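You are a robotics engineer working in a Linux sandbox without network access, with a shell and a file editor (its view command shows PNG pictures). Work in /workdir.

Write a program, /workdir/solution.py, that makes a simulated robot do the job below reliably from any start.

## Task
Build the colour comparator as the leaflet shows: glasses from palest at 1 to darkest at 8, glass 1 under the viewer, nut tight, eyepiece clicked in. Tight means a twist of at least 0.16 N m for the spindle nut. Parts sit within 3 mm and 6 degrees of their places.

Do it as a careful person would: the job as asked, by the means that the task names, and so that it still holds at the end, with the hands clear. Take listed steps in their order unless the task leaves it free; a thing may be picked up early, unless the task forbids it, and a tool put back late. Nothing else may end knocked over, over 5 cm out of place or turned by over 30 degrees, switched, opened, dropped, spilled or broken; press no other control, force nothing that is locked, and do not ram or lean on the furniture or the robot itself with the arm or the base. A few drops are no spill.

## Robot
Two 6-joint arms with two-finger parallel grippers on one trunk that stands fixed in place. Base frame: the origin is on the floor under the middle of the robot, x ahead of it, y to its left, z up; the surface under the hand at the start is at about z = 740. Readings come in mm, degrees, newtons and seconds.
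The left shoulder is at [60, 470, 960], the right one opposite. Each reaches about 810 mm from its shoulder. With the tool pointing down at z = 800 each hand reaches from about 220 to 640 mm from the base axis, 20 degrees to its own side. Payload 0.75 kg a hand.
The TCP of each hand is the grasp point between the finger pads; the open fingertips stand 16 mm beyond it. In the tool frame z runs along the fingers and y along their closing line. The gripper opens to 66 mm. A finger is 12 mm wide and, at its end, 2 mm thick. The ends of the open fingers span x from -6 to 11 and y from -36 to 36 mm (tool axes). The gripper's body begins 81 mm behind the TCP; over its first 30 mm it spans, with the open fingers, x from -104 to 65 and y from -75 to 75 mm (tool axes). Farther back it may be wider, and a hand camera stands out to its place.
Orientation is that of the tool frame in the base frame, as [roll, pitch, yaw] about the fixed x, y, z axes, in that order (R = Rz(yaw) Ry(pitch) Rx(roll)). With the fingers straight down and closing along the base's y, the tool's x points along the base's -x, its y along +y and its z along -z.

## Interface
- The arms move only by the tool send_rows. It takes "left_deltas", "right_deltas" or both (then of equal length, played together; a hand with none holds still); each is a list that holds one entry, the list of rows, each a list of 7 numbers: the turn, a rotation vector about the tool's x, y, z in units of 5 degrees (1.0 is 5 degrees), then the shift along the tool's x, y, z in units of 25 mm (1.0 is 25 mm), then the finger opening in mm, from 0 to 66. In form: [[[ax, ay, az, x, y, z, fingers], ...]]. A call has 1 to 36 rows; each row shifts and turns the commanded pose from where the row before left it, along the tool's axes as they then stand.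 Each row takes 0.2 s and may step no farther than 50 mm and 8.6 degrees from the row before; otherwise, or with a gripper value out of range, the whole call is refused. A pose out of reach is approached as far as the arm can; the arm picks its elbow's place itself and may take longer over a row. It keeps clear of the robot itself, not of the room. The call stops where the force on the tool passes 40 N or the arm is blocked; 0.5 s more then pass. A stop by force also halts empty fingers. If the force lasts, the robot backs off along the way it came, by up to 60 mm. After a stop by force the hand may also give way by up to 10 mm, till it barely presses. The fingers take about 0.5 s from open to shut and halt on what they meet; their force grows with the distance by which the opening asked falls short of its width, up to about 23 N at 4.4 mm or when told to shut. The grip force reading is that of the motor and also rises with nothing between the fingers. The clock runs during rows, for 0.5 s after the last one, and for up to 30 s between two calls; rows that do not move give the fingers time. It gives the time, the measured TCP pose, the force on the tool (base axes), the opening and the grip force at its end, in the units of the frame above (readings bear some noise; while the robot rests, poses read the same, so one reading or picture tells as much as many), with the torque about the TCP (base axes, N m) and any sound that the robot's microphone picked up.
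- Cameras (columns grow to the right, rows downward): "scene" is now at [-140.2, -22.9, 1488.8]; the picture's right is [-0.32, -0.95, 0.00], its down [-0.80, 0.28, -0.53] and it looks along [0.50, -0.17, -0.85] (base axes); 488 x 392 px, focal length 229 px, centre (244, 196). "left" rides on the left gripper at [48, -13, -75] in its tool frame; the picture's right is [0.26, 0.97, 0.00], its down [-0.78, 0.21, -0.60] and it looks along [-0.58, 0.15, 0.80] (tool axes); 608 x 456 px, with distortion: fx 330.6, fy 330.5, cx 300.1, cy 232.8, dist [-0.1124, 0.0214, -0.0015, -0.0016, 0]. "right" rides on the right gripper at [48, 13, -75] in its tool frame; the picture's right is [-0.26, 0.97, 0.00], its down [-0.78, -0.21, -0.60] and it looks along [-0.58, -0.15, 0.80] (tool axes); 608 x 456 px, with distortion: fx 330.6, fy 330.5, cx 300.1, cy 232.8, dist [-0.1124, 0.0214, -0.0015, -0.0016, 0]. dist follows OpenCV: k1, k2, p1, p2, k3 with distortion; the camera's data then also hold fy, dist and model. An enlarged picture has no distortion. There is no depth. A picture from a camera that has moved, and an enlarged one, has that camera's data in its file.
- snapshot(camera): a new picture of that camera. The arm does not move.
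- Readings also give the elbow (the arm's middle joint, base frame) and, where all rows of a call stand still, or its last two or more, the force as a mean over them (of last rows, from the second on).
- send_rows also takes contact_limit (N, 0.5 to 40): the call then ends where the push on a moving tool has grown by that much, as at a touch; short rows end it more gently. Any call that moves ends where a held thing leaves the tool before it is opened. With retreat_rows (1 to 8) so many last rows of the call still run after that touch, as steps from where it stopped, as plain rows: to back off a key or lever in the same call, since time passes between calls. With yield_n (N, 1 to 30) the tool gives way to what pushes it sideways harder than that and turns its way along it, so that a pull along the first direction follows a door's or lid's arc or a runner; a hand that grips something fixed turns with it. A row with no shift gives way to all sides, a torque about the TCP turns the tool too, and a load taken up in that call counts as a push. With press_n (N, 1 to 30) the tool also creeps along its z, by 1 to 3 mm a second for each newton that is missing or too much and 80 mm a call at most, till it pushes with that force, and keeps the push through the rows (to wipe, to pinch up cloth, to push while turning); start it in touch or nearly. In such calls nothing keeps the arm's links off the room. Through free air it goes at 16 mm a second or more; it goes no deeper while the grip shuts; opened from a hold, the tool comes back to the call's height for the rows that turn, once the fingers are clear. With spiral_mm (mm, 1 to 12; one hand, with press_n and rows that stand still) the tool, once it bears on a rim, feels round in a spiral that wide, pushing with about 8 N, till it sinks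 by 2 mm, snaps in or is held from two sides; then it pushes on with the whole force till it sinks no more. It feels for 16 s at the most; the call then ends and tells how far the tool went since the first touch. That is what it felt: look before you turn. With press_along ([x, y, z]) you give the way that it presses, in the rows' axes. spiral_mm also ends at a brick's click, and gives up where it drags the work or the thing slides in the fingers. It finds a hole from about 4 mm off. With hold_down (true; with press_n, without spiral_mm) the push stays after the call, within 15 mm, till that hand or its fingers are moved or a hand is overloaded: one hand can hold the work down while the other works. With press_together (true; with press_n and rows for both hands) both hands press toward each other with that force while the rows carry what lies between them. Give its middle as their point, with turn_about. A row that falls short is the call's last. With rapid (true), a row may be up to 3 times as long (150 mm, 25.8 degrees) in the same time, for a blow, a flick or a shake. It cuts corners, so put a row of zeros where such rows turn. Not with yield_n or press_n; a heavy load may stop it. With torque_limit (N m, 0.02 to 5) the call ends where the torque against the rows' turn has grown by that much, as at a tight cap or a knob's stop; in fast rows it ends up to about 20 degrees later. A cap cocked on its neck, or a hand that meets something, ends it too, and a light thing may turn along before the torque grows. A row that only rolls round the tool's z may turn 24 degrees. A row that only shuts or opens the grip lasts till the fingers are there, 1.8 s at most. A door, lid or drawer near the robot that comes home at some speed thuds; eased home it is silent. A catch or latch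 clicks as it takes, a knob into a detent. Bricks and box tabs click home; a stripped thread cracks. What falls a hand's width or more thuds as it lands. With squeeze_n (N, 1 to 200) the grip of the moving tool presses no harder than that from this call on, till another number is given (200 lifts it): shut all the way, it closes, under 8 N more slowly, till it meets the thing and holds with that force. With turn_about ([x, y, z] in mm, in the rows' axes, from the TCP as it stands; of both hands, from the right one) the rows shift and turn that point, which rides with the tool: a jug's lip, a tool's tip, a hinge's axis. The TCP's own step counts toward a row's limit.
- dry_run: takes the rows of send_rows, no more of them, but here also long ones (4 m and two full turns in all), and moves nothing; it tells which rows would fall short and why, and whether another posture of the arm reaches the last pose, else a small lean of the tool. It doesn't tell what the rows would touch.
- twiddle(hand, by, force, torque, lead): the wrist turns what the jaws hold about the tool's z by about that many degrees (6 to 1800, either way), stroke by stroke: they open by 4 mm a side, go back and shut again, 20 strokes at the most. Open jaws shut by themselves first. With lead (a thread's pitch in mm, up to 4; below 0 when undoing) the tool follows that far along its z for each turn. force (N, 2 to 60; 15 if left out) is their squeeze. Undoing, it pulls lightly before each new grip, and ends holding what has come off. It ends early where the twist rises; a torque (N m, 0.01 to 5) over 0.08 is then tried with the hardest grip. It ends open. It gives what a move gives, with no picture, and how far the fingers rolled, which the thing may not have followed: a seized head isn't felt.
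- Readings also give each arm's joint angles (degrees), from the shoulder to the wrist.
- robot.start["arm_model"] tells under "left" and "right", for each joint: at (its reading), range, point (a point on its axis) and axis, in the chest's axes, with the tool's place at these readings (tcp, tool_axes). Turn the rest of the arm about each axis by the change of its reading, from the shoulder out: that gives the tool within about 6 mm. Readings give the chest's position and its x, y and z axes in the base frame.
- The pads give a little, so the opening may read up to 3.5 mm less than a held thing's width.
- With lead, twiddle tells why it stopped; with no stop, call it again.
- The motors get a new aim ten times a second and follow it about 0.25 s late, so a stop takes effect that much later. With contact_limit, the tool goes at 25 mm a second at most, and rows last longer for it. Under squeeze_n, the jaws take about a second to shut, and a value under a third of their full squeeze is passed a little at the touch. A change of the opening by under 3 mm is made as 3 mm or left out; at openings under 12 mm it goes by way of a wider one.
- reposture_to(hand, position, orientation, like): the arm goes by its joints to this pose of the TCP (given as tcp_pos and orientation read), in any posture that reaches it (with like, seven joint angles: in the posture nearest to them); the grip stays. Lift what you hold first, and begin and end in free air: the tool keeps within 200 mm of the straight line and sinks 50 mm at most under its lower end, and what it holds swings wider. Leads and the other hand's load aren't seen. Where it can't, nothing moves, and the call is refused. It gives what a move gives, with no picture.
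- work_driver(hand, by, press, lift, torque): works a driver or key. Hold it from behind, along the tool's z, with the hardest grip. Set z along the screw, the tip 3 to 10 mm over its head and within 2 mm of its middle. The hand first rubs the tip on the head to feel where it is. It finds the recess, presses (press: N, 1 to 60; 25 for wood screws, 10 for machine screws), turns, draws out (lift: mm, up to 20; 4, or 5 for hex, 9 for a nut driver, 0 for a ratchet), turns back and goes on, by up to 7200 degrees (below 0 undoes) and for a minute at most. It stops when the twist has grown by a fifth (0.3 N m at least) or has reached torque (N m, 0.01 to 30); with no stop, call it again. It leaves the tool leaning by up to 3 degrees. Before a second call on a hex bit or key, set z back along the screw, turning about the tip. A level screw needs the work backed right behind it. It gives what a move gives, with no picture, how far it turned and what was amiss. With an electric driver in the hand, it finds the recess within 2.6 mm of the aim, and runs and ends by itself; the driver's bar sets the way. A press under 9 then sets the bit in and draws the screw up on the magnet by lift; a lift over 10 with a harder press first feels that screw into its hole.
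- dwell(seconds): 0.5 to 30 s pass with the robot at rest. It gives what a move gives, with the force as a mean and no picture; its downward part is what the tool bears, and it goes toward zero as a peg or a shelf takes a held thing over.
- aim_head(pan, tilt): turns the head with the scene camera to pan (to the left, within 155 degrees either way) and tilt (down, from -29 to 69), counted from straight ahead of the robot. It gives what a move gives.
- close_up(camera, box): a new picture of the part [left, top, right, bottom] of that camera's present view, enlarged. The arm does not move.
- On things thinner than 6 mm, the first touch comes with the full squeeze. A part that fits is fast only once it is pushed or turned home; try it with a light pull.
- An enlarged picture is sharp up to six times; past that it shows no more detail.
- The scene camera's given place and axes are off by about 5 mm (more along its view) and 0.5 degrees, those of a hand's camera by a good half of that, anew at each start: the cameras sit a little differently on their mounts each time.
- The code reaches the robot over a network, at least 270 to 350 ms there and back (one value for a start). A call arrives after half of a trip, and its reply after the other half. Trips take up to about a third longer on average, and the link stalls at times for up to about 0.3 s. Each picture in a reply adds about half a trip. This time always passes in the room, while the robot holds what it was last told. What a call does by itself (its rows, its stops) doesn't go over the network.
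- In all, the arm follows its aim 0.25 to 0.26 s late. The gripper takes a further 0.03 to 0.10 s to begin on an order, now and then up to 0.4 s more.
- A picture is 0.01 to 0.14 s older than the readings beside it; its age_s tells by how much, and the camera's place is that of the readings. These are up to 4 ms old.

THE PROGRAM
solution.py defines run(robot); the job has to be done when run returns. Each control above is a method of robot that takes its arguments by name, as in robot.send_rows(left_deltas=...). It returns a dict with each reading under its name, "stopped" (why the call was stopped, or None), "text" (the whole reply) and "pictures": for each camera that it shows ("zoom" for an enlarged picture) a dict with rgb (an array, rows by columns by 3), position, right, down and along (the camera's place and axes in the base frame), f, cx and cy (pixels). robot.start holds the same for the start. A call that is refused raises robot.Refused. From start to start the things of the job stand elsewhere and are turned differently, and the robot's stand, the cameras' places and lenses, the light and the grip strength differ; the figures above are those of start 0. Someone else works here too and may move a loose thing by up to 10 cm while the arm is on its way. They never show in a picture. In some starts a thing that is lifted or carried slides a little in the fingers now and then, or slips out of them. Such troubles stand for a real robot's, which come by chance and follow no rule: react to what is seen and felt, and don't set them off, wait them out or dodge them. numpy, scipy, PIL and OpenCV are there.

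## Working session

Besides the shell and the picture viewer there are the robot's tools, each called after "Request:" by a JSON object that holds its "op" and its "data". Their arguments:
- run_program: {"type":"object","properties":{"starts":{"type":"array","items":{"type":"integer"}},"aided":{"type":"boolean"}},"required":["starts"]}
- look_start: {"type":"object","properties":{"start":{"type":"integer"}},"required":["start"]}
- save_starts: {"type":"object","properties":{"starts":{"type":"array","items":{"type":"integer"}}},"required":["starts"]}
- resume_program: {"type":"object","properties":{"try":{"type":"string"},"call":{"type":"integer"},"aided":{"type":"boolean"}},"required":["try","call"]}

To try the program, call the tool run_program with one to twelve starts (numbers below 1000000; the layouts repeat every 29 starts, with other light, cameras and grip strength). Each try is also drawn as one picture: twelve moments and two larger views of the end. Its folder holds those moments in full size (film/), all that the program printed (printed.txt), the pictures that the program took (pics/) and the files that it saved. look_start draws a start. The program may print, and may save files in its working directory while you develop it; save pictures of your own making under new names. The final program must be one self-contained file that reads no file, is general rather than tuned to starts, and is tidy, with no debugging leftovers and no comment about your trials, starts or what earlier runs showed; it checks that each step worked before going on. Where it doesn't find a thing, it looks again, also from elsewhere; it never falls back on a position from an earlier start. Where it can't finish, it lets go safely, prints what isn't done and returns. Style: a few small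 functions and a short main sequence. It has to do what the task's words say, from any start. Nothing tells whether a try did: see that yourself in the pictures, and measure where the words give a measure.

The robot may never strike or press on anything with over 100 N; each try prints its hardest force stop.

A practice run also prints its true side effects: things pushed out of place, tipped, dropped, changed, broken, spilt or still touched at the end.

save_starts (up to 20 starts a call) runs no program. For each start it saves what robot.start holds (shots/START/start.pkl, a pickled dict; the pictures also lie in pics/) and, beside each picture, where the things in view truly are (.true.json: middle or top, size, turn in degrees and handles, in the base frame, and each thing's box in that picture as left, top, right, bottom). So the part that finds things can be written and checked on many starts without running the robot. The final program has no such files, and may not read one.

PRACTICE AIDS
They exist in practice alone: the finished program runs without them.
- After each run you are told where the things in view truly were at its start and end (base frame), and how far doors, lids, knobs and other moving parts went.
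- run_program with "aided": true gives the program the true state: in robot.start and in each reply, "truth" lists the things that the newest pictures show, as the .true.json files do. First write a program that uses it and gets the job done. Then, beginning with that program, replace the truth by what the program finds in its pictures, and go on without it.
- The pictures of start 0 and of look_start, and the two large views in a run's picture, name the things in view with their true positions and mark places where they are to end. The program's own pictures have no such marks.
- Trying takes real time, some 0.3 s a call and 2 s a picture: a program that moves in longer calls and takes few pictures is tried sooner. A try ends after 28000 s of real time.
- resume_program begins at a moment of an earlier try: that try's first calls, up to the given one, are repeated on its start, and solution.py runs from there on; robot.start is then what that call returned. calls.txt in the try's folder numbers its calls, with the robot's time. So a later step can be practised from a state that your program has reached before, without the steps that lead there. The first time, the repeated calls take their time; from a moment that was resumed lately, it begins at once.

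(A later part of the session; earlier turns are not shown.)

```bash
cd /workdir && cat src/50_plan.py
```

```text
# ---------------------------------------------------------------- room to move

def surface(corners, spacing):
    """Points over the sides and ends of a body whose corners come in the order of itertools.product."""
    box = np.array(corners, float).reshape(2, 2, 2, 3)
    counts = [2 + int(norm(np.diff(box, axis=axis), axis=-1).max() / spacing) for axis in range(3)]
    shares = np.array(list(itertools.product(*(np.linspace(0, 1, count) for count in counts))))
    shares = shares[np.any((shares == 0) | (shares == 1), axis=1)]
    u, v, w = (np.c_[1 - share, share] for share in shares.T)
    return np.einsum("ni,nj,nk,ijkc->nc", u, v, w, box)


@functools.cache
def hand_points(opening):
    """Points on the fingers, the gripper's body, its cameras and the wrist, in the tool frame."""
    fingers = [surface(solid.corners, 7) for solid in finger_solids(opening)]
    boxes = [((-25, 30), (-23 - opening / 2, 23 + opening / 2), (-81, -60)), ((-22, 22), (-75, 75), (-115, -81)),
             ((38, 65), (-25, 25), (-97, -72)), ((-104, -40), (-22, 22), (-150, -103)), ((-45, 45), (-45, 45), (-245, -115))]
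    return np.vstack(fingers + [surface(list(itertools.product(*box)), 12) for box in boxes])


class Relief:
    """How high bodies stand over each spot of the table, when they are widened by a margin."""

    def __init__(self, bodies, margin, least=0):
        self.tops = np.full((700, 1400), TABLE, np.float32)
        for corners in sorted((apply(T, solid.corners) for solid, T in bodies), key=lambda body: body[:, 2].max()):
            cv2.fillConvexPoly(self.tops, cv2.convexHull(np.stack(self.cells(corners)[::-1], 1)), corners[:, 2].max())
        self.tops = cv2.dilate(self.tops, cv2.getStructuringElement(cv2.MORPH_ELLIPSE, (2 * margin + 1,) * 2)).clip(TABLE + least)

    def cells(self, points):
        return tuple(np.clip(points[:, :2].round() + [-150, 700], 0, np.array(self.tops.shape) - 1).astype(np.int32).T)

    def clearance(self, points):
        return (points[:, 2] - self.tops[self.cells(points)]).min()


Grasp = collections.namedtuple("Grasp", "worker lean flip")
LEANS = (0, 12, -12, 24, -24, 36, -36, 48, -48, 60, -60, 90, -90, 138, -138)
SEATING_LEANS = {"nut": (0, 0), "cover": (-12, 24), "cell": (-24, 24), "shield": (-24, 24), "eyepiece": (-24, 24)}
RELAY = 4  # the cost of putting a part down on the way


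def grasp_of(part, lean, flip=0):
    """The hand's pose in the part's frame, leaning about the fingers' closing line; what is turned is held on the wrist's axis."""
    rise = 3 * np.cos(np.radians(lean)) + 5 * abs(np.sin(np.radians(lean)))
    aside = 0 if part.name in ("wheel", "nut") else 2.8
    return at(z=part.grip + rise, yaw=flip) @ pose(turn_by([0, -lean, 0]) @ DOWN) @ at(-aside, 0, -13)


def grasps_of(part, workers, seating=False):
    """The ways to hold the part, or only those in which it can be put on its seat."""
    low, high = SEATING_LEANS.get(part.name, (-48, 24)) if seating else (-180, 180)
    leans = [lean for lean in LEANS if low <= lean <= high]
    return [Grasp(*choice) for choice in itertools.product(workers, leans, (0, 180) if part.name == "viewer" else (0,))]


def headroom(part):
    """How far above its grasp the hand waits to look at the part."""
    return min(part.height - part.grip, 20) + 26


def opening_for(part):
    return min(66, round(2 * part.radius + 11))


def effort(arm, hands, rise):
    """The cost of hand poses that are reached from that far above."""
    return np.maximum(arm.strain(hands), arm.strain(at(z=rise) @ hands)) + 6 * (1 + hands[..., 2, 2])


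class Room:
    """The table as the hand meets it while it deals with one part; the reserved bodies' places are to be left free."""

    def __init__(self, kit, part, bodies=None, reserved=()):
        bodies = kit.bodies(part) if bodies is None else bodies
        self.kit, self.part, self.points, self.taken = kit, part, hand_points(opening_for(part)), [*bodies, *reserved]
        self.tight, self.roomy = Relief(bodies, 3), Relief(bodies, 10)

    def best_hand(self, arm, place, grasp, slack=0):
        """The cost and the pose of the handiest of the grasps, turned about its axis, of the part at this place."""
        hands = place @ self.part.spins @ grasp
        hands = hands[(np.abs(hands[:, 2, 1]) < 0.25) & (hands[:, 2, 2] < -0.4)]
        costs, best = effort(arm, hands, headroom(self.part)) if len(hands) else [], (np.inf, None)
        for k in np.argsort(costs):
            if costs[k] >= best[0]:
                break
            points = apply(hands[k], self.points) + [0, 0, slack]
            if arm.off_body(points) and self.tight.clearance(points) > 1:
                cost = costs[k] + 2 * (self.roomy.clearance(points) < 1) + max(0, points[:, 0].max() - 640) / 8
                best = min(best, (cost, hands[k]), key=lambda option: option[0])
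        return best

    def options(self, place, grasps, slack=0):
        """The cost and the hand's pose for each of the grasps that will do at this place."""
        found = {grasp: self.best_hand(grasp.worker.arm, place, grasp_of(self.part, *grasp[1:]), slack) for grasp in grasps}
        return {grasp: (cost + 1.5 * self.part.tries[grasp], hand) for grasp, (cost, hand) in found.items() if cost < np.inf}

    def picks(self, workers):
        return self.options(self.part.pose, grasps_of(self.part, workers), 5 * self.part.mounted)

    def free_places(self):
        """Poses in which the part can rest on the table clear of all else, the nearest first."""
        part, relief = self.part, Relief(self.taken, 10)
        reach = max(part.span, part.height / 2)
        radii = np.linspace(0, 17 + 0.8 * reach, 8)
        disc = np.array([[r * np.cos(a), r * np.sin(a), TABLE] for r in radii for a in np.arange(0, 6.3, 0.15)])
        spots = [at(x, y) for x in np.arange(275 + reach, 610 - reach, 35) for y in range(-525, 526, 35)]
        spots = [spot for spot in spots if self.kit.margin([spot[:, 3]]) > 40 + reach / 2 and relief.clearance(apply(spot, disc)) > -1]
        spots.sort(key=lambda spot: norm((spot - part.pose)[:2, 3]))
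        if part.name == "viewer":
            return [spot @ part.resting(yaw) for spot in spots for yaw in range(0, 360, 60)]
        lying = [spot @ part.resting(yaw, 88) for spot in spots[:10] for yaw in range(0, 360, 45)] if tilt_of(part.pose) > 45 else []
        return [spot @ part.resting() for spot in spots] + lying


def route(room, workers, ends):
    """The first leg of the cheapest way to where ends are the costs of putting the part; with no ends, to any free place.

    Gives the grasp, the hand's pose for the pick and, unless that is the last leg, where to leave the part; or None."""
    part, grasps = room.part, grasps_of(room.part, workers)
    picks, onward = room.picks(workers), {grasp: (cost, None) for grasp, (cost, _) in ends.items()}
    if picks and min((picks[grasp][0] + onward[grasp][0] for grasp in picks.keys() & onward.keys()), default=np.inf) > RELAY + 1:
        stops = [(place, room.options(place, grasps)) for place in room.free_places()]
        for place, stop in stops * 2:
            rest = min((cost + onward[grasp][0] for grasp, (cost, _) in stop.items() if grasp in onward), default=np.inf) if ends else 0
            for grasp, (cost, _) in stop.items():
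                total = RELAY + norm((place - part.pose)[:2, 3]) / 200 + cost + rest
                if total < onward.get(grasp, [np.inf])[0]:
                    onward[grasp] = total, place
    grasp = min((grasp for grasp in picks if grasp in onward), key=lambda grasp: picks[grasp][0] + onward[grasp][0], default=None)
    if grasp is None:
        return None
    log("  route", part.name, grasp.worker.arm.side, grasp[1:], "cost %.1f + %.1f" % (picks[grasp][0], onward[grasp][0]), None if onward[grasp][1] is None else (onward[grasp][1][:3, 3].round(), round(tilt_of(onward[grasp][1]))))
    return grasp, picks[grasp][1], onward[grasp][1]


def towed(base, shift):
    """The poses through which the base goes when it is pulled by its spindle; its far end trails."""
    way, step = [base.pose], np.r_[shift, 0] / 5
    for _ in range(5):
        turn = np.degrees(np.cross(-40 * way[-1][:3, 0], step)[2] / (85 ** 2 + 40 ** 2))
        way.append(at(*step) @ way[-1] @ at(-40, yaw=turn) @ at(40))
    return np.array(way)


def beside(base, points):
    """How far the points lie from the base's block when it has that pose."""
    return norm(np.maximum(np.abs(apply(inverse(base), points)[:, :2]) - [105, 66], 0), axis=1)


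def in_the_way(parts, way):
    """The loose parts to which the base would come too near on this way."""
    margins = np.linspace(8, 18 + 0.1 * norm((way[-1] - way[0])[:2, 3]), len(way))

    def distances(part):
        rim = apply(part.pose, part.corners) if part.name != "viewer" else apply(part.pose, part.shape.points)
        return np.array([beside(T, rim).min() for T in way])

    near = {part: distances(part) for part in parts.values() if part.anchor and norm((part.pose - way[-1])[:2, 3]) < 330}
    return [part for part, distance in near.items() if np.any(distance < np.minimum(margins, distance[0] - 3))]


def on_base(part):
    return on_base(part.anchor) @ part.seat if part.anchor else np.eye(4)


def shut_in(parts, workers, place):
    """The loose parts near the base at which no hand will safely get when their turn comes, with the base at that place."""
    order, found = list(parts.values()), []
    for k, part in enumerate(order):
        if part.anchor and norm((part.pose - place)[:2, 3]) < 300:
            built = [body for other in order[:k] for x in (0, 8) for body in other.bodies(at(x) @ place @ on_base(other))]
            room = Room(parts, part, built + [body for other in order[k + 1:] for body in other.bodies()])
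            if not room.options(at(4) @ part.pose, grasps_of(part, workers)):
                found.append(part)
    return found


def seating_costs(parts, workers, places):
    """How hard it is for the arms to bring the parts to their seats, for each of these places of the base."""
    middle = np.array([spot for spot in itertools.product(range(330, 531, 20), range(-160, 161, 20), [TABLE])
                       if all(norm((spot - worker.arm.shoulder)[:2]) < 700 for worker in workers) and parts.margin(np.array([spot])) > 68])
    costs, order, rooms = 0, list(parts.values())[1:], np.array([beside(place, middle) for place in places])
    for k, part in enumerate(order):
        crowd = sum(norm((other.pose[:3, 3] - middle)[:, :2], axis=1) < part.span + other.span + 20 for other in order[k + 1:])
        handover, options = RELAY + np.min(8 * crowd + 100 * (rooms < part.span + 35), axis=1), []
        for worker, lean, flip in grasps_of(part, workers, seating=True):
            if lean in (0, -24, -48, 24 * (part.name == "viewer")):
                hands = places[:, None] @ on_base(part) @ part.spins[::3] @ grasp_of(part, lean, flip)
                far = norm((part.pose[:3, 3] - worker.arm.shoulder)[:2]) > 720
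                options.append(effort(worker.arm, hands, part.depth + 30).min(1) + handover * far)
        costs += np.min(options, axis=0) * (1 if part.name in ("nut", "viewer", "eyepiece") else 0.4)
    return costs


def best_tow(parts, workers, toll):
    """The shift of the base that makes the job easiest, if that is worth the toll, and the parts that have to make way for it."""
    shifts = np.array(list(itertools.product(range(0, -181, -20), range(-160, 161, 20))))
    ways, moved = np.array([towed(parts["base"], shift) for shift in shifts]), shifts.any(1)
    costs = seating_costs(parts, workers, np.array([at(12 * far) @ way[-1] for way, far in zip(ways, moved)]))
    costs += toll * moved + norm(shifts, axis=1) / 50 + [3 * len(in_the_way(parts, way)) for way in ways]
    feet = [apply(way[-1], parts["base"].shape.solids[0].corners) for way in ways]
    costs[[far and (foot[:, 0].min() < 265 or parts.margin(foot) < 5) for foot, far in zip(feet, moved)]] = np.inf
    stuck = functools.cache(lambda part: part.tries["aside"] > 1 or not Room(parts, part).picks(workers))
    best = np.inf, None, None
    for k in np.argsort(costs):
        if costs[k] < best[0]:
            near = in_the_way(parts, ways[k])
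            shut = [part for part in shut_in(parts, workers, ways[k, -1]) if part not in near]
            cost = costs[k] + 3 * len(shut) + 50 * sum(map(stuck, near + shut))
            best = min(best, (cost, shifts[k], [part for part in near + shut if not stuck(part)]), key=lambda plan: plan[0])
    if best[1] is None:
        raise Trouble("the base cannot be brought within reach")
    log("  tow", best[1], "cost %.1f, staying %.1f" % (best[0], costs[~moved][0]), [part.name for part in best[2]])
    return best[1:]
```

```bash
cd /workdir && cat src/60_worker.py
```

```text
# ---------------------------------------------------------------- looking, taking and putting

STROKE = 135  # how far the last joint rolls to either side when it screws
VANTAGES = [(0, 35, 0), (35, 30, 70), (-35, 30, -70), (0, 15, 140), (0, 55, 20)]  # swing, lean and spin of the hand


class Worker:
    """An arm with its camera, and the part which it holds."""

    def __init__(self, robot, side, parts):
        self.parts, self.arm = parts, Arm(robot, side)
        self.eye = Eye(robot, self.arm)
        self.home = pose(DOWN, [330, 520 * np.sign(self.arm.shoulder[1]), 1000])
        self.held, self.hold = None, None

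    def fly(self, goal):
        """Goes to the goal or over it, no higher than is needed to pass over all that may lie between."""
        arm, relief = self.arm, Relief(self.parts.bodies(self.held), 14, least=66)
        points = hand_points(66)
        if self.held:
            points = np.vstack([points, apply(self.hold, self.held.corners)])
        way = [arm.hand] + [forward(arm.shoulder, joints) for joints in arm.line(arm.hand, goal, 15)]
        level = 24 + max(T[2, 3] - relief.clearance(apply(T, points)) for T in way)
        if level > arm.hand[2, 3] + 8:
            arm.move(at(z=level - arm.hand[2, 3]) @ arm.hand, stride=20)
        arm.move(at(z=max(0, level - goal[2, 3])) @ goal, rest=2)

    def travel(self, goal):
        self.fly(goal)
        if norm(gap(goal, self.arm.hand)[:2]) > 25:
            raise Trouble(f"the {self.arm.side} hand did not get to its place")
        if self.arm.hand[2, 3] > goal[2, 3] + 8:
            self.arm.move(goal, stride=18)

    def park(self):
        if norm((self.home - self.arm.hand)[:3, 3]) > 50:
            self.arm.opening = 66
            self.fly(self.home)

    def face(self, point, swing, lean, spin):
        """Brings the camera to where it sees the point, as nearly in that way as the arm allows."""
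        arm = self.arm
        bearing = np.degrees(np.arctan2(*(point - arm.shoulder)[1::-1]))
        hands = [at(*point, bearing + swing) @ pose(turn_by([0, -angle, 0]) @ DOWN) @ at(yaw=spin) @ at(60, 0, -170)
                 for angle in sorted(range(-10, 61, 5), key=lambda angle: abs(angle - lean))]
        hands = [hand for hand in hands if arm.strain(hand) < 2 and arm.off_body(apply(hand, hand_points(66)))]
        if hands:
            arm.opening = 66
            self.fly(hands[0])

    def view(self, *parts):
        if self.held:
            self.held.pose = self.arm.hand @ self.hold
        return self.eye.view(np.vstack([apply(part.pose, part.shape.points) for part in parts]))

    def screened(self, view, part):
        """The view, with all that may hide the part; the cover's disc is clear."""
        hand = view.camera @ inverse(self.eye.mount)
        near = [body for body in self.parts.bodies(part, self.held) if norm((body[1] - part.pose)[:2, 3]) < 100 + 2 * part.span]
        view.screens = near + [(solid, hand) for solid in finger_solids(self.arm.width)]
        if self.held and self.held is not part:
            view.screens += self.held.bodies(hand @ self.hold)[self.held.name == "cover":]
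        return view

    def calibrate(self, doubt, vantages):
        """Learns the errors of the arm and of its camera from several views of the base."""
        base = self.parts["base"]
        self.eye.restart()
        for vantage in vantages:
            self.face(apply(base.pose, [0, 0, 34]), *vantage)
            if self.eye.find_fingertips():
                break
        else:
            raise Trouble(f"the {self.arm.side} camera does not make out its fingers")
        self.eye.attend(base, doubt)
        seen = 0
        for vantage in vantages:
            self.face(apply(base.pose, [0, 0, 34]), *vantage)
            seen += self.eye.observe(self.screened(self.view(base), base))
        if seen < len(vantages) - 1:
            raise Trouble(f"the {self.arm.side} camera does not make out the base")

    def locate(self, part, view=None):
        """Measures where the part is, as this arm has to reach for it."""
        part.level()
        view = self.screened(view or self.view(part), part)
        if turned_over(view, part):
            part.pose = part.twin(part.pose)
            raise Trouble(f"the {part.name} lies the other way round")
        self.eye.attend(part, variances(4, 4, 0.8, 0.3, 0.3, part.play))
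        if not self.eye.observe(view):
            raise Trouble(f"the {part.name} is not where it was")
        if part.name == "wheel" and part.mounted:
            self.read_tab(view, part)

    def read_tab(self, view, wheel):
        """Numbers the wheel's cups by its green tab; tells whether that was seen."""
        cup = tabbed_cup(view, wheel.pose)
        wheel.pose = wheel.pose @ at(yaw=-45 * (cup or 0))
        return cup is not None

    def peek(self, part, hand):
        """Locates the part from beside that pose of the hand, where what the hand holds hides the least of it."""
        def merit(beside):
            view = self.screened(View(self.eye.lens, beside @ self.eye.mount), part)
            reachable = self.arm.off_body(apply(beside, hand_points(66)))
            return min(len(view.outline(part.shape, part.pose)[0]), 140) * reachable - 30 * self.arm.strain(beside)

        self.fly(max((at(*turn_by([0, 0, yaw]) @ [far, 0, 25]) @ hand for far in (80, 130, 180) for yaw in range(0, 360, 45)), key=merit))
        self.locate(part)

    def hover(self, part, goal):
        """Goes to the hand pose that the function goal gives, which depends on where the part is."""
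        hidden = self.held and self.held.name in ("wheel", "viewer")
        if hidden:
            self.peek(part, goal())
        self.travel(goal())
        for _ in range(3):
            if self.held and not self.regard():
                raise Trouble(f"the {self.held.name} is not in the fingers")
            if hidden:
                self.eye.observe(self.screened(self.view(part), part))
            else:
                self.locate(part)
            miss = gap(goal(), self.arm.hand)
            if norm(miss[:2]) < 7 and miss[2] < 7 and norm(miss[3:]) < 6:
                return
            if norm(miss[:3]) > 45 or norm(miss[3:]) > 20:
                raise Trouble(f"the {part.name} stands otherwise than was thought")
            self.arm.move(at(z=4) @ goal(), stride=15)

    def close_in(self, goal, heights, tolerance):
        """Comes down by these heights, and once more from above if the hand ends too far to the side."""
        for _ in range(3):
            self.arm.lower(goal, heights)
            if norm(gap(goal, self.arm.hand)[:2]) < tolerance:
                return
            self.arm.move(at(z=heights[0] + 12) @ goal, stride=15)
        raise Trouble(f"the {self.arm.side} hand does not settle over its place")

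    def close_on(self, part, hand, guide):
        """Shuts the fingers on the part with the hand in that pose, as it is found by a look at the guide."""
        arm, rise = self.arm, headroom(part)
        grasp, arm.opening = inverse(guide.pose) @ hand, opening_for(part)
        self.hover(guide, lambda: at(z=rise) @ guide.pose @ grasp)
        self.close_in(guide.pose @ grasp, [rise - 8, rise - 18], 2.7)
        arm.lower(guide.pose @ grasp, [8, 3, 0.3])
        if norm(gap(guide.pose @ grasp, arm.hand)[:3]) > 5:
            raise Trouble(f"the fingers do not get down round the {part.name}")
        arm.grip(0)
        if not self.holds(part):
            raise Trouble(f"the fingers have not shut on the {part.name}")

    def holds(self, part):
        return -4.5 < self.arm.width - 2 * part.radius < 3

    def regard(self):
        """Measures how the held part sits in the fingers; tells whether it is there."""
        arm, part, pads = self.arm, self.held, at(2.8, 0, 14)
        view = self.screened(self.view(part), part)
        H = slopes(lambda step: arm.hand @ pads @ nudged(np.eye(4), step) @ inverse(pads) @ self.hold, np.zeros(6))
        T, share, _ = view.fit(part.shape, part.pose, H @ variances(1.2, 0.4, 1, 0.6, 1.5, 1.5) @ H.T)
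        if share < 0.8:
            slid = view.fit(part.shape, part.pose, H @ variances(4, 0.5, 4, 1, 8, 3) @ H.T + variances([0] * 5, part.play - 3))
            T, share = slid[:2] if slid[1] > share + 0.05 else (T, share)
        if share > FOUND:
            self.hold = inverse(arm.hand) @ T
        return share > FOUND and self.holds(part)

    def pick(self, part, hand):
        self.close_on(part, hand, part.anchor if part.mounted else part)
        self.held, self.hold, part.mounted, part.floor = part, inverse(self.arm.hand) @ part.pose, False, TABLE
        self.hold[1, 3] -= apply(self.hold, [0, 0, part.grip])[1]

    def let_go(self):
        """Lets up, opens the fingers and draws them off upward."""
        arm = self.arm
        if self.held:
            self.held.pose, self.held = arm.hand @ self.hold, None
        arm.bear(0)
        arm.grip(min(66, max(arm.opening, arm.width + 12)))
        arm.move(at(z=32) @ arm.hand, stride=15)

    def turn_for(self, room, place, slack):
        """The place, turned about its axis as suits the hand that holds the part; None if it cannot be reached."""
        hand = room.best_hand(self.arm, place, inverse(self.hold), slack)[1]
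        return None if hand is None else hand @ self.hold

    def set_down(self, room, places):
        """Stands the held part on the first of these places on the table that the hand can reach."""
        place = next((T for T in (self.turn_for(room, place, 3) for place in places) if T is not None), None)
        if place is None:
            raise Trouble(f"there is no place to put the {self.held.name} down")
        self.travel(at(z=22) @ place @ inverse(self.hold))
        self.regard()
        self.arm.lower(place @ inverse(self.hold), [12, 5, 1.5, 0])
        self.let_go()

    def sink(self, goal, doubt=0):
        """Pushes the held part down to the goal, whose height is in that much doubt, and rocks it where it catches."""
        for radius in (0, 1.2, 2.2, 3):
            if radius:
                self.arm.wiggle(radius)
            self.arm.lower(goal, [3, 0.5, -1.5] if radius == 0 else [-1.5])
            if gap(self.arm.hand, goal)[2] < 1.5:
                return
        if gap(self.arm.hand, goal)[2] > doubt:
            raise Trouble(f"the {self.held.name} does not go in")

    def insert(self, room):
        """Lowers the held part on to its seat."""
        part = self.held
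        place = self.turn_for(room, part.anchor.pose @ part.seat, 8)
        if place is None:
            raise Trouble(f"the {part.name} cannot be brought to its seat as it is held")
        seat = part.seated(place)

        def above(height):
            return at(z=height) @ part.anchor.pose @ seat @ inverse(self.hold)

        self.hover(part.anchor, lambda: above(part.depth + 20))
        self.close_in(above(part.depth), [12, 8, 5, 2.5], 1.8)
        self.arm.lower(above(part.depth), [0.5])
        if part.depth > 8:
            self.sink(above(part.depth - 5.5))
        if part.depth > 20:
            self.sink(above(part.depth - 11))
            self.arm.move(above(7), stride=6)
        if part.name == "nut":
            self.start_thread()
        else:
            self.sink(above(0), min(0.4 * part.depth, 3.5))
        self.held, part.mounted, part.place = None, True, seat

    def start_thread(self):
        """Presses the nut on the spindle and gives it a first turn, so that it stays there."""
        arm = self.arm
        arm.bear(7)
        log("  pressed", arm.hand[:3, 3], arm.force)
        arm.wiggle(1.2)
        arm.roll_to(STROKE, torque_limit=0.2)
        log("  rolled", arm.hand[:3, 3], arm.force, arm.twist)

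    def check_seat(self, part):
        """Makes sure by a picture of both that the part sits on its anchor; in doubt it looks again from elsewhere."""
        place, located = None, False
        for vantage in [None, *VANTAGES[:3]]:
            if vantage:
                self.face(part.pose[:3, 3], *vantage)
            view = self.view(part, part.anchor)
            with contextlib.suppress(Trouble):
                self.locate(part.anchor, view)
                located = True
                T, share, _ = self.screened(view, part).fit(part.shape, part.pose, variances(1.5, 1.5, 3, 2.5, 2.5, part.play))
                if share > FOUND:
                    place = inverse(part.anchor.pose) @ T
                    miss = inverse(part.seat) @ place
                    log("  seat", part.name, miss[:3, 3], "tilt %.1f yaw %.1f" % (tilt_of(miss), yaw_of(place)))
                    if norm(miss[:2, 3]) < 3.6 and -4 < miss[2, 3] < 2.5 and tilt_of(miss) < 5:
                        part.place = part.seated(T)
                        return
        if located:
            part.place, part.mounted = (part.pose, False) if place is None else (place, True)
        raise Trouble(f"the {part.name} does not sit right")

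    def withdraw(self):
        """Stands what the fingers hold on a free place and goes home with them open."""
        if self.held and self.holds(self.held):
            room = Room(self.parts, self.held)
            self.set_down(room, sorted(room.free_places(), key=lambda place: room.best_hand(self.arm, place, inverse(self.hold))[0]
                                       + norm((place - self.arm.hand)[:2, 3]) / 200))
        elif self.held or self.arm.hand[2, 3] < TABLE + 200:
            self.let_go()
        self.park()
```

```bash
cd /workdir && cat src/70_job.py
```

```text
# ---------------------------------------------------------------- the job

class Job:
    """The parts, the two workers and the steps of the leaflet."""

    def __init__(self, robot):
        self.robot, self.parts = robot, Kit()
        self.base, self.wheel = self.parts["base"], self.parts["wheel"]
        self.workers = [Worker(robot, side, self.parts) for side in ("right", "left")]
        self.head_error, self.glance, self.stale, self.setbacks = np.eye(4), None, True, 0

    def attempt(self, step, *arguments):
        """Does a step, and after trouble again from a safe state; tells whether it was done."""
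        for again in range(8):
            try:
                for worker in self.workers * (again > 0):
                    worker.withdraw()
                if again in (3, 5) and self.glance:
                    self.refresh()
                    self.calibrate()
                step(*arguments)
                return True
            except Trouble as trouble:
                print(f"Trouble: {trouble}.")
                log("TROUBLE", trouble)
                self.stale, self.setbacks = True, self.setbacks + 1
        return False

    def park(self, but=None):
        for worker in self.workers:
            if worker is not but:
                worker.park()
        return but

    def loose(self):
        return [part for part in self.parts.values() if part.anchor and not part.mounted]

    def scene(self, picture):
        return View(picture, self.head_error @ camera_pose(picture))

    def get_bearings(self):
        """Finds the base, and by it the errors of both arms and of the head's camera."""
        self.robot.aim_head(pan=(0, 8, -8)[self.setbacks % 3], tilt=50)
        self.base.pose = before = self.sight_base()
        self.calibrate()
        after = self.sight_base()
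        if norm(gap(after, before)[[0, 1, 5]]) > 3:
            raise Trouble("the base has been moved")
        self.head_error = self.base.pose @ inverse(after)

    def sight_base(self):
        self.park()
        view = self.scene(overview(self.robot))
        found = Survey(view, []).find(self.base)
        if found is None:
            raise Trouble("the base is not to be seen")
        return view.fit(self.base.shape, found, variances(10, 10, 10, 0.4, 0.4, 1))[0]

    def nearest(self, part):
        return sorted(self.workers, key=lambda worker: norm(worker.arm.shoulder - part.pose[:3, 3]))

    def calibrate(self):
        self.base.level()
        for worker, doubt in zip(self.nearest(self.base), (8, 2)):
            self.park(worker).calibrate(variances(doubt, doubt, 1, 0.3, 0.3, doubt / 4), np.roll(VANTAGES, self.setbacks, 0))

    def refresh(self):
        """Surveys the table anew if there was trouble, or if a glance shows that something is no longer in its place."""
        self.park()
        loose = self.loose()
        before, self.glance = self.glance, self.scene(self.robot.snapshot(camera="scene")["pictures"]["scene"])
        if self.stale or disturbed(before, self.glance, loose):
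            picture = overview(self.robot)
            found = Survey(self.scene(picture), []).find(self.base)
            if found is not None and norm((found - self.base.pose)[:2, 3]) > 6:
                self.base.pose = found @ at(yaw=180 * (found[:3, 0] @ self.base.pose[:3, 0] < 0))
            survey = Survey(self.scene(picture), self.parts.bodies(*loose))
            if self.parts.table is None:
                self.parts.table = survey.table_outline()
            for part in survey.place(loose):
                if not self.spot_on_top(part, picture):
                    self.seek(part)
            self.stale = False

    def spot_on_top(self, part, picture):
        """Looks for a part on the flat tops of what is built; tells whether it is found there."""
        flats = [other for other in self.parts.values() if other.span > 50 and other not in self.loose()]
        survey, relief = Survey(self.scene(picture), self.parts.bodies(part, *flats)), Relief(self.parts.bodies(*self.loose()), 0)
        for flat in flats[::-1] * (part.span < 25):
            floor = apply(flat.pose, flat.shape.solids[0].corners)[:, 2].max()
            T = survey.find(part, floor)
            if T is not None and abs(relief.clearance(np.array([[*part.middle(T)[:2], floor]]))) < 2:
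                part.found_at(T, floor)
                return True
        return False

    def seek(self, part):
        """Looks for a part with the hands' cameras, first where it was last."""
        spots = [np.array([x, y, TABLE]) for y in range(-500, 501, 200) for x in (330, 540)]
        if part.pose is not None:
            part.level()
            spots = sorted([part.pose[:3, 3], *spots], key=lambda spot: norm(spot - part.pose[:3, 3]))
        for spot in spots:
            worker = self.park(self.workers[int(spot[1] > 0)])
            worker.face(spot, *VANTAGES[self.setbacks % 3])
            view = worker.eye.view(spot + [[-400, -400, 0], [400, 400, 0], [400, -400, 0], [-400, 400, 0]])
            fingers = [(solid, worker.arm.hand) for solid in finger_solids(worker.arm.width)]
            if not Survey(view, self.parts.bodies(part) + fingers).place([part], FOUND + 0.1):
                return
        if part.pose is None:
            raise Trouble(f"the {part.name} is not to be seen")

    def carry(self, room, grasp, hand, stop):
        """Picks the part up; gives the worker that holds it, or None if the part had to be put down on the way."""
        room.part.tries[grasp] += 1
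        self.park(grasp.worker).pick(room.part, hand)
        if stop is None:
            return grasp.worker
        grasp.worker.set_down(room, [stop, *room.free_places()])

    def move_aside(self, part, reserved):
        part.tries["aside"] += 1
        room = Room(self.parts, part, reserved=reserved)
        if not (leg := route(room, self.workers, {})):
            raise Trouble(f"the {part.name} cannot be moved aside")
        self.carry(room, *leg)
        part.tries["aside"] = 0

    def unblock(self, part, ends):
        """Moves aside a loose thing that keeps the hands from the part, or that lies where it has to pass between them."""
        leg = route(Room(self.parts, part, self.parts.bodies(*self.loose())), self.workers, ends)
        passing = leg and leg[2] is not None and Room(self.parts, part).picks(self.workers)
        spot = part.middle(leg[2] if passing else part.pose)

        def hindrance(other):
            freed = 0 if passing else len(Room(self.parts, part, self.parts.bodies(part, other)).picks(self.workers))
            return freed - 9 * other.tries["aside"] + (other.span - norm((other.pose[:3, 3] - spot)[:2])) / 50

        near = [other for other in self.loose() if other is not part and norm(other.pose[:3, 3] - spot) < 200]
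        if not leg or not near:
            raise Trouble(f"neither hand can bring the {part.name}")
        self.move_aside(max(near, key=hindrance), [(Solid(list(itertools.product((-150, 150), (-150, 150), (0, 50)))), at(*spot))])

    def choose(self, part, options):
        """The worker and the hand's pose for the cheapest of these grasps; the other worker makes room."""
        grasp = min(options, key=lambda grasp: options[grasp][0], default=None)
        if grasp is None:
            raise Trouble(f"neither hand can get at the {part.name}")
        part.tries[grasp] += 1
        return self.park(grasp.worker), options[grasp][1]

    def place_base(self):
        """Pulls the base by its spindle to where the arms can work on it, after clearing its way."""
        base = self.base
        for k in range(12):
            self.refresh()
            shift, obstacles = best_tow(self.parts, self.workers, 2 if k else 4)
            if obstacles:
                self.move_aside(obstacles[0], [(Solid(1.6 * base.shape.solids[0].corners), T) for T in towed(base, shift)])
            elif shift.any():
                self.tow(shift / np.ceil(norm(shift) / 65))
            else:
                return

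    def tow(self, shift):
        """Pulls the base a short way, or till the spindle's collar creeps out of the fingers."""
        base = self.base
        worker, hand = self.choose(base, Room(self.parts, base, self.parts.bodies()).options(base.pose, grasps_of(base, self.workers), 5))
        worker.close_on(base, at(*-1.5 * unit(shift)) @ hand, base)
        base.pose, self.stale = towed(base, shift)[-1], True
        with contextlib.suppress(Trouble):
            worker.arm.move(at(*(shift + 12 * unit(shift))) @ worker.arm.hand, stride=12, rest=2, gain=0)
        worker.let_go()
        base.tries.clear()

    def bring(self, part):
        """Brings a part on to its seat, by way of other places if no one grasp will do; gives the worker, still gripping."""
        self.refresh()
        for _ in range(8):
            room = Room(self.parts, part)
            ends = room.options(part.anchor.pose @ part.seat, grasps_of(part, self.workers, seating=True), 5)
            if not ends:
                raise Trouble(f"neither hand can get at the seat of the {part.name}")
            if not (leg := route(room, self.workers, ends)):
                self.unblock(part, ends)
            elif worker := self.carry(room, *leg):
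                worker.insert(room)
                return worker
        raise Trouble(f"the {part.name} gets no nearer to its seat")

    def mount(self, part):
        worker = self.bring(part)
        worker.let_go()
        worker.check_seat(part)

    def upright(self, part, roll):
        """The costs and the hands' poses for gripping the part from straight above, with the last joint at that angle."""
        found, above = {}, part.pose @ grasp_of(part, 0)
        for worker in self.workers:
            hand = above @ at(yaw=roll - backward(worker.arm.shoulder, above)[5])
            if np.isfinite(cost := effort(worker.arm, hand, headroom(part))):
                found[Grasp(worker, 0, 0)] = cost, hand
        return found

    def turn_wheel(self):
        """Turns the wheel by its hub till cup 1, which has the green tab, is over the filter."""
        wheel, numbered = self.wheel, self.parts["white"].mounted
        worker = self.nearest(wheel)[0]
        for k in range(5):
            self.park(worker).face(wheel.pose[:3, 3], 0, 10, (0, 60, -60)[(k + self.setbacks) % 3])
            worker.check_seat(wheel)
            numbered |= worker.read_tab(worker.view(wheel), wheel)
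            if not numbered:
                continue
            turn = yaw_of(wheel.place)
            if abs(turn) < 1.5:
                return
            worker, hand = self.choose(wheel, self.upright(wheel, -turn / 2))
            worker.close_on(wheel, hand, wheel)
            turn, wheel.place = yaw_of(wheel.place), wheel.seat
            worker.arm.roll_to(worker.arm.aim[5] + turn)
            worker.let_go()
        raise Trouble("the wheel does not come to cup 1")

    def tighten(self):
        """Screws the nut down stroke by stroke, and then tight."""
        nut = self.parts["nut"]
        self.refresh()
        worker, hand = self.choose(nut, self.upright(nut, -STROKE))
        worker.close_on(nut, hand, self.base)
        arm = worker.arm
        for _ in range(14):
            if (not arm.roll_to(STROKE, torque_limit=0.1) or arm.twist > 0.2) and arm.cinch():
                break
            nut.place = at(z=max(-1, NUT_DOWN - nut.place[2, 3])) @ nut.place
            arm.grip(37)
            arm.roll_to(-STROKE)
            goal = self.upright(nut, -STROKE)[Grasp(worker, 0, 0)][1]
            miss = gap(goal, arm.hand)
            log("  stroke", miss[:3], arm.force)
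            if norm(miss[:2]) > 2.5 or miss[2] > 3:
                arm.move(at(z=12) @ goal, stride=15)
            arm.lower(goal, [7, 3, 0.5])
            arm.grip(0)
            if not worker.holds(nut):
                raise Trouble("the fingers have not shut on the nut")
        else:
            raise Trouble("the nut does not come tight")
        worker.let_go()
        nut.place = nut.seat = at(-40, 0, NUT_DOWN)
        worker.check_seat(nut)

    def click(self):
        """Presses on the eyepiece's rim with the fingertips till it is heard to snap home."""
        eyepiece = self.parts["eyepiece"]
        if any("snap" in worker.arm.heard for worker in self.workers):
            return
        room, grasps = Room(self.parts, eyepiece), grasps_of(eyepiece, self.workers)
        top = at(z=eyepiece.height - eyepiece.grip) @ eyepiece.pose
        worker, hand = self.choose(eyepiece, room.options(top, [grasp for grasp in grasps if abs(grasp.lean) <= 36]))
        arm, grasp, arm.opening = worker.arm, inverse(eyepiece.pose) @ hand, 22
        worker.hover(eyepiece.anchor, lambda: at(z=26) @ eyepiece.pose @ grasp)
        worker.close_in(eyepiece.pose @ grasp, [16, 9, 4], 2)
        arm.lower(eyepiece.pose @ grasp, [1, -1])
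        for newtons in (8, 15, 21, 26, 30):
            if "snap" not in arm.heard:
                arm.bear(newtons)
                log("  press", newtons, arm.force, gap(arm.hand, eyepiece.pose @ grasp)[:3], arm.heard)
        worker.let_go()
        worker.check_seat(eyepiece)
        if "snap" not in arm.heard:
            raise Trouble("the eyepiece has not clicked")

    def square(self):
        """Sets the viewer straight by a pinch of its free end, for it can swing a little about its post."""
        viewer = self.parts["viewer"]
        worker = self.nearest(viewer)[0]
        for k in range(4):
            self.park(worker).face(viewer.pose[:3, 3], 0, 10, (0, 60, -60)[(k + self.setbacks) % 3])
            worker.check_seat(viewer)
            if abs(yaw_of(viewer.place)) < 2 + 0.3 * k:
                return
            viewer.place = viewer.seat
            room = Room(self.parts, viewer)
            worker, hand = self.choose(viewer, room.options(viewer.pose @ at(-30), grasps_of(viewer, self.workers), 5))
            worker.close_on(viewer, hand, self.base)
            worker.let_go()
        raise Trouble("the viewer does not come straight")


def run(robot):
    job = Job(robot)
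    steps = [("finding the base", job.get_bearings), ("placing the base", job.place_base)]
    after = {"wheel": ("finding cup 1", job.turn_wheel), "black": ("glass 1 under the viewer", job.turn_wheel),
             "nut": ("nut tight", job.tighten), "eyepiece": ("eyepiece clicked in", job.click)}
    for name, part in list(job.parts.items())[1:]:
        steps.append((name + " glass" * (name in GLASSES), job.mount, part))
        if name in after:
            steps.append(after[name])
    steps.append(("viewer set straight", job.square))
    while steps and job.attempt(*steps[0][1:]):
        steps.pop(0)
    for worker in job.workers:
        job.attempt(worker.withdraw)
    print("Not done: " + ", ".join(step[0] for step in steps) if steps else "The colour comparator is built.")
```

```bash
cd /workdir && cat mock.py | head -120; cat dev2.py | head -150
```

```text
"""offline smoke test: ideal arms, fits that always agree; usage: mock.py start [chance of a random stop per call]"""
import sys; sys.path.insert(0,'/workdir')
from dev2 import *
import vis,inspect
s=int(sys.argv[1]); chance=float(sys.argv[2]) if sys.argv[2:] else 0; rng=np.random.default_rng(s)
start=pickle.load(open(f'/workdir/shots/{s}/start.pkl','rb')); T0=make_parts(); truth_parts(s,T0)
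mos,tru=pickle.load(open(f'/workdir/tmp/mos{min(s,11)}.pkl','rb'))[:2]
if s<12:
    for n,t in tru.items(): T0[n].pose=true_pose(t,T0[n])
class Mock:
    class Refused(Exception): pass
    def __init__(m):
        m.start=start; m.T={h:readpose(start,h) for h in('left','right')}; m.w=dict(left=66,right=66); m.clock=0; m.strokes=0; m.n=0
    def reply(m,**k):
        r=dict(stopped=None,text='',clock=m.clock); m.clock+=1; m.n+=1
        for h,T in m.T.items():
            r[h+'_tcp_pos']=T[:3,3].tolist(); r[h+'_orientation']=Rotation.from_matrix(T[:3,:3]).as_euler('xyz',degrees=True).tolist()
            r[h+'_width']=m.w[h]; r[h+'_contact_force']=[0,0,0]; r[h+'_moment']=[0,0,0.3*(m.strokes>8)]
        r.update(k); return r
    def send_rows(m,**k):
        h='left' if 'left_deltas' in k else 'right'; rows=k[h+'_deltas'][0]; json.dumps(k); assert 1<=len(rows)<=36
        for r in rows:
            assert norm(r[:3])*5<=8.6 and norm(r[3:6])*25<=50 and 0<=r[6]<=66,r
            m.T[h]=m.T[h]@pose(turn_by(np.array(r[:3])*5),np.array(r[3:6])*25); m.clock+=.2
        frames={f.function:f.frame.f_locals for f in inspect.stack(0)}
        if 'start_thread' in frames and 'move' in frames: m.T[h]=at(z=-10)@m.T[h]
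        if r[6]>0: m.w[h]=r[6]
        elif 'close_on' in frames: m.w[h]=2*frames['close_on']['part'].radius-1
        elif 'tighten' in frames: m.w[h]=27
        m.strokes+='torque_limit' in k
        if rng.random()<chance: return m.reply(stopped='a random stop')
        return m.reply(**({'heard':'snap'} if 'click' in frames and 'bear' in frames else {}))
    def aim_head(m,**k): return m.reply()
    def snapshot(m,camera): return m.reply(pictures={camera:start['pictures'][camera]})
    def close_up(m,camera,box):
        json.dumps(box); p=dict(start['pictures'][camera])
        if camera!='scene':
            C=m.T[camera]@inverse(readpose(start,camera))@camera_pose(p); p.update(position=C[:3,3],right=C[:3,0],down=C[:3,1],along=C[:3,2])
        return m.reply(pictures={'zoom':p})
vis.SAG=vis.SAG*0; vis.FRICTION=vis.FRICTION*0; vis.STIFFNESS=vis.STIFFNESS*np.inf
View.fit=lambda v,shape,T,spread:(T,1.0,np.eye(6))
vis.overview=lambda robot: mos
vis.turned_over=lambda v,p: False
Survey.find=lambda v,part,*a: (part.level() or part.pose) if part.pose is not None else T0[part.name].pose
cups=[3]; vis.tabbed_cup=lambda v,w: cups.pop() if cups else 0
lines=[]; vis.log=lambda *a: lines.append(' '.join(map(str,a)))
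m=Mock(); vis.run(m); print(s,'calls',m.n,'clock %.0f'%m.clock,'cpu %.0f'%time.process_time()); open(f"/workdir/tmp/mock{s}.txt","w").write('\n'.join(lines))
"""dev harness: call counting, checkpoints, logging"""
import sys; sys.path.insert(0,'/workdir')
from vis import *
import json,time
LIMIT=dict(seconds=600,calls=400)
class Watchdog(BaseException): pass
class Rec:
    def __init__(s,robot,n=0):
        s._r=robot; s.start=robot.start; s.Refused=robot.Refused; s.n=n; s.calls=[]; s.last=robot.start; s.t0=time.time()
    def __getattr__(s,n):
        if n.startswith('__'): raise AttributeError(n)
        def f(**k):
            if time.time()-s.t0>LIMIT['seconds'] or len(s.calls)>LIMIT['calls']: raise Watchdog('out of time')
            r=getattr(s._r,n)(**k); s.n+=1
            s.calls.append(dict(n=s.n,name=n,args=k,reply={a:b for a,b in r.items() if a!='pictures'}))
            if 'clock' in r: s.last=r
            if r.get('heard'): log('   [%d] HEARD'%s.n,r['heard'])
            if r.get('stopped'): log('   [%d] %s STOPPED: %s'%(s.n,n,r['stopped']))
            return r
        return f
class _P(pickle.Pickler):
    def persistent_id(s,o): return 'robot' if isinstance(o,Rec) else None
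def save_state(rec,obj,name):
    with open(f'state_{name}.pkl','wb') as f: _P(f).dump((rec.n,obj))
    pickle.dump(rec.calls,open('calls.pkl','wb'))
    log('CHECKPOINT',name,'call',rec.n)
def load_state(rec,path):
    class U(pickle.Unpickler):
        def persistent_load(s,p): return rec
    rec.n,obj=U(open(path,'rb')).load(); return obj
def truth_parts(start,parts):
    for f in glob.glob(f'/workdir/shots/{start}/pics/*.true.json'):
        for t in json.load(open(f))['things']:
            n=short(t['name'])
            if n: parts[n].pose=true_pose(t,parts[n])
def tr(reply,*names):
    for t in reply.get('truth',[]):
        if short(t['name']) in names: log('   truth',short(t['name']),t['centre'],'yaw',t['yaw'],'tilt',t['tilt'],t['foot_top_z'])
def dev(f):
    def run(robot):
        rec=Rec(robot); trace_fits(log=log)
        try: f(rec)
        except BaseException:
            import traceback; log(traceback.format_exc()); print('EXCEPTION',traceback.format_exc()[-300:])
        pickle.dump(rec.calls,open('calls.pkl','wb'))
    return run
def from_old(robot,path):
    """a Job from a state pickled with the first classes"""
    W=load_state(robot,path); job=Job(robot); old=W['right'].parts
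    for w in job.workers:
        o=W[w.arm.side]
        for k in ('opening','offsets','aim','way','joints','width'): setattr(w.arm,k,getattr(o.arm,k))
        for k in ('mount','given_mount','spread','joints','lens'): setattr(w.eye,k,getattr(o.eye,k))
    for n,p in job.parts.items(): p.pose=old[n].__dict__['pose']
    return job
def hook(robot,max_setbacks=4):
    """logs each step, saves a checkpoint after it, and stops after too many setbacks"""
    import vis
    attempt=Job.attempt
    def traced(self,step,*a):
        name=step.__name__+''.join('_'+str(getattr(x,'name',x)) for x in a)
        log('STEP',name,'clock',robot.last.get('clock'),'call',robot.n,'real %.0f cpu %.0f'%(time.time()-robot.t0,time.process_time()))
        def once(*b):
            if self.setbacks>max_setbacks and step.__name__!='withdraw': raise Watchdog('too many setbacks')
            return step(*b)
        ok=attempt(self,once,*a)
        tr(robot.last,*[x.name for x in a if isinstance(x,Part)],*{'turn_wheel':['wheel','base'],'tighten':['nut','wheel'],'click':['eyepiece'],'place_base':['base']}.get(step.__name__,[]))
        if step.__name__=='get_bearings': log('  offsets',[w.arm.offsets for w in self.workers],'head',gap(self.head_error@self.base.pose,self.base.pose),self.base.pose[:3,3],yaw_of(self.base.pose))
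        if step.__name__!='withdraw':
            g=self.glance; save_state(robot,self,name)
        return ok
    Job.attempt=traced
def resume(robot,path,after):
    """goes on with the steps that follow the step named after"""
    import vis
    job=load_state(robot,path); renew(job); skip=[True]; traced=Job.attempt; init=Job.__init__
    def attempt(self,step,*a):
        name=step.__name__+''.join('_'+str(getattr(x,'name',x)) for x in a)
        if skip[0]:
            skip[0]=name!=after; return True
        return traced(self,step,*a)
    Job.attempt=attempt; job.setbacks=0
    Job.__new__=lambda cls,*a: job; Job.__init__=lambda self,robot: None
    vis.run(robot)
def renew(job):
    """brings a pickled job up to the present classes"""
    K=Kit(); K.table=getattr(job.parts,'table',None)
    for n,p in job.parts.items():
        for k,v in K[n].__dict__.items():
            if k not in('anchor','mounted','place','tries','floor') and not(k=='seat' and p.mounted) or k not in p.__dict__: setattr(p,k,v)
        K[n]=p
    job.parts=K; job.stale=True
    for w in job.workers: w.parts=K
def overviews(run):
    """the mosaics that a run took, by call number"""
    from PIL import Image
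    C=pickle.load(open(f'/workdir/runs/{run}/calls.pkl','rb')); out={}
    def pic(n,cam):
        F=sorted((f for f in glob.glob(f'/workdir/runs/{run}/pics/*.png') if '/000_' not in f),key=lambda f:int(os.path.basename(f).split('_')[0]))
        N=[c['n'] for c in C if c['name'] in('snapshot','close_up')]; f=F[N.index(n)+len(F)-len(N)]
        return dict(json.load(open(f[:-3]+'json')),rgb=np.array(Image.open(f).convert('RGB')))
    for k,c in enumerate(C):
        if c['name']=='snapshot' and C[k+1:] and C[k+1]['name']=='close_up' and C[k+1]['args']['camera']=='scene':
            tiles=list(itertools.takewhile(lambda d:d['name']=='close_up' and d['args']['camera']=='scene',C[k+1:]))
            out[c['n']]=lambda c=c,tiles=tiles: mosaic(pic(c['n'],'scene'),[pic(t['n'],'zoom') for t in tiles])
    return out
def offline_state(path):
    r=Rec.__new__(Rec); job=load_state(r,path); renew(job); return job
def resume_later(robot,path,after,n):
    """as resume, but the robot has gone on since the checkpoint"""
    global load_state
    plain=load_state
    def load_state(robot,path):
        job=plain(robot,path); robot.n=n
        for w in job.workers:
            w.arm.read(robot.start); w.arm.aim=w.arm.joints; w.arm.way=np.zeros(6); w.arm.opening=max(w.arm.width,40)
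        return job
    resume(robot,path,after)
```

```bash
cd /workdir && (for s in 0 1 2 3 4 5; do timeout 200 python mock.py $s 2>&1 | tail -3 | cut -c1-200; done) & (for s in 6 7 8 9 10 11; do timeout 200 python mock.py $s 2>&1 | tail -3 | cut -c1-200; done); wait
```

```text
The colour comparator is built.
0 calls 659 clock 1212 cpu 14
The colour comparator is built.
6 calls 674 clock 1269 cpu 20
The colour comparator is built.
1 calls 650 clock 1204 cpu 14
The colour comparator is built.
7 calls 675 clock 1301 cpu 19
The colour comparator is built.
2 calls 681 clock 1264 cpu 16
The colour comparator is built.
3 calls 674 clock 1218 cpu 17
The colour comparator is built.
8 calls 822 clock 1474 cpu 27
The colour comparator is built.
4 calls 633 clock 1212 cpu 14
The colour comparator is built.
9 calls 774 clock 1449 cpu 24
The colour comparator is built.
5 calls 739 clock 1354 cpu 23
The colour comparator is built.
10 calls 771 clock 1437 cpu 28
The colour comparator is built.
11 calls 718 clock 1321 cpu 35
```

```bash
cd /workdir && (for s in 0 1 2; do timeout 250 python mock.py $s 0.01 2>&1 | grep -v "random stop" | tail -4 | cut -c1-200; done) & (for s in 8 9 10; do timeout 250 python mock.py $s 0.01 2>&1 | grep -v "random stop" | tail -4 | cut -c1-200; done); wait
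```

```text
The colour comparator is built.
0 calls 816 clock 1512 cpu 24
The colour comparator is built.
8 calls 930 clock 1695 cpu 30
The colour comparator is built.
1 calls 726 clock 1339 cpu 17
The colour comparator is built.
9 calls 888 clock 1701 cpu 33
The colour comparator is built.
2 calls 739 clock 1392 cpu 24
The colour comparator is built.
10 calls 858 clock 1592 cpu 32
```

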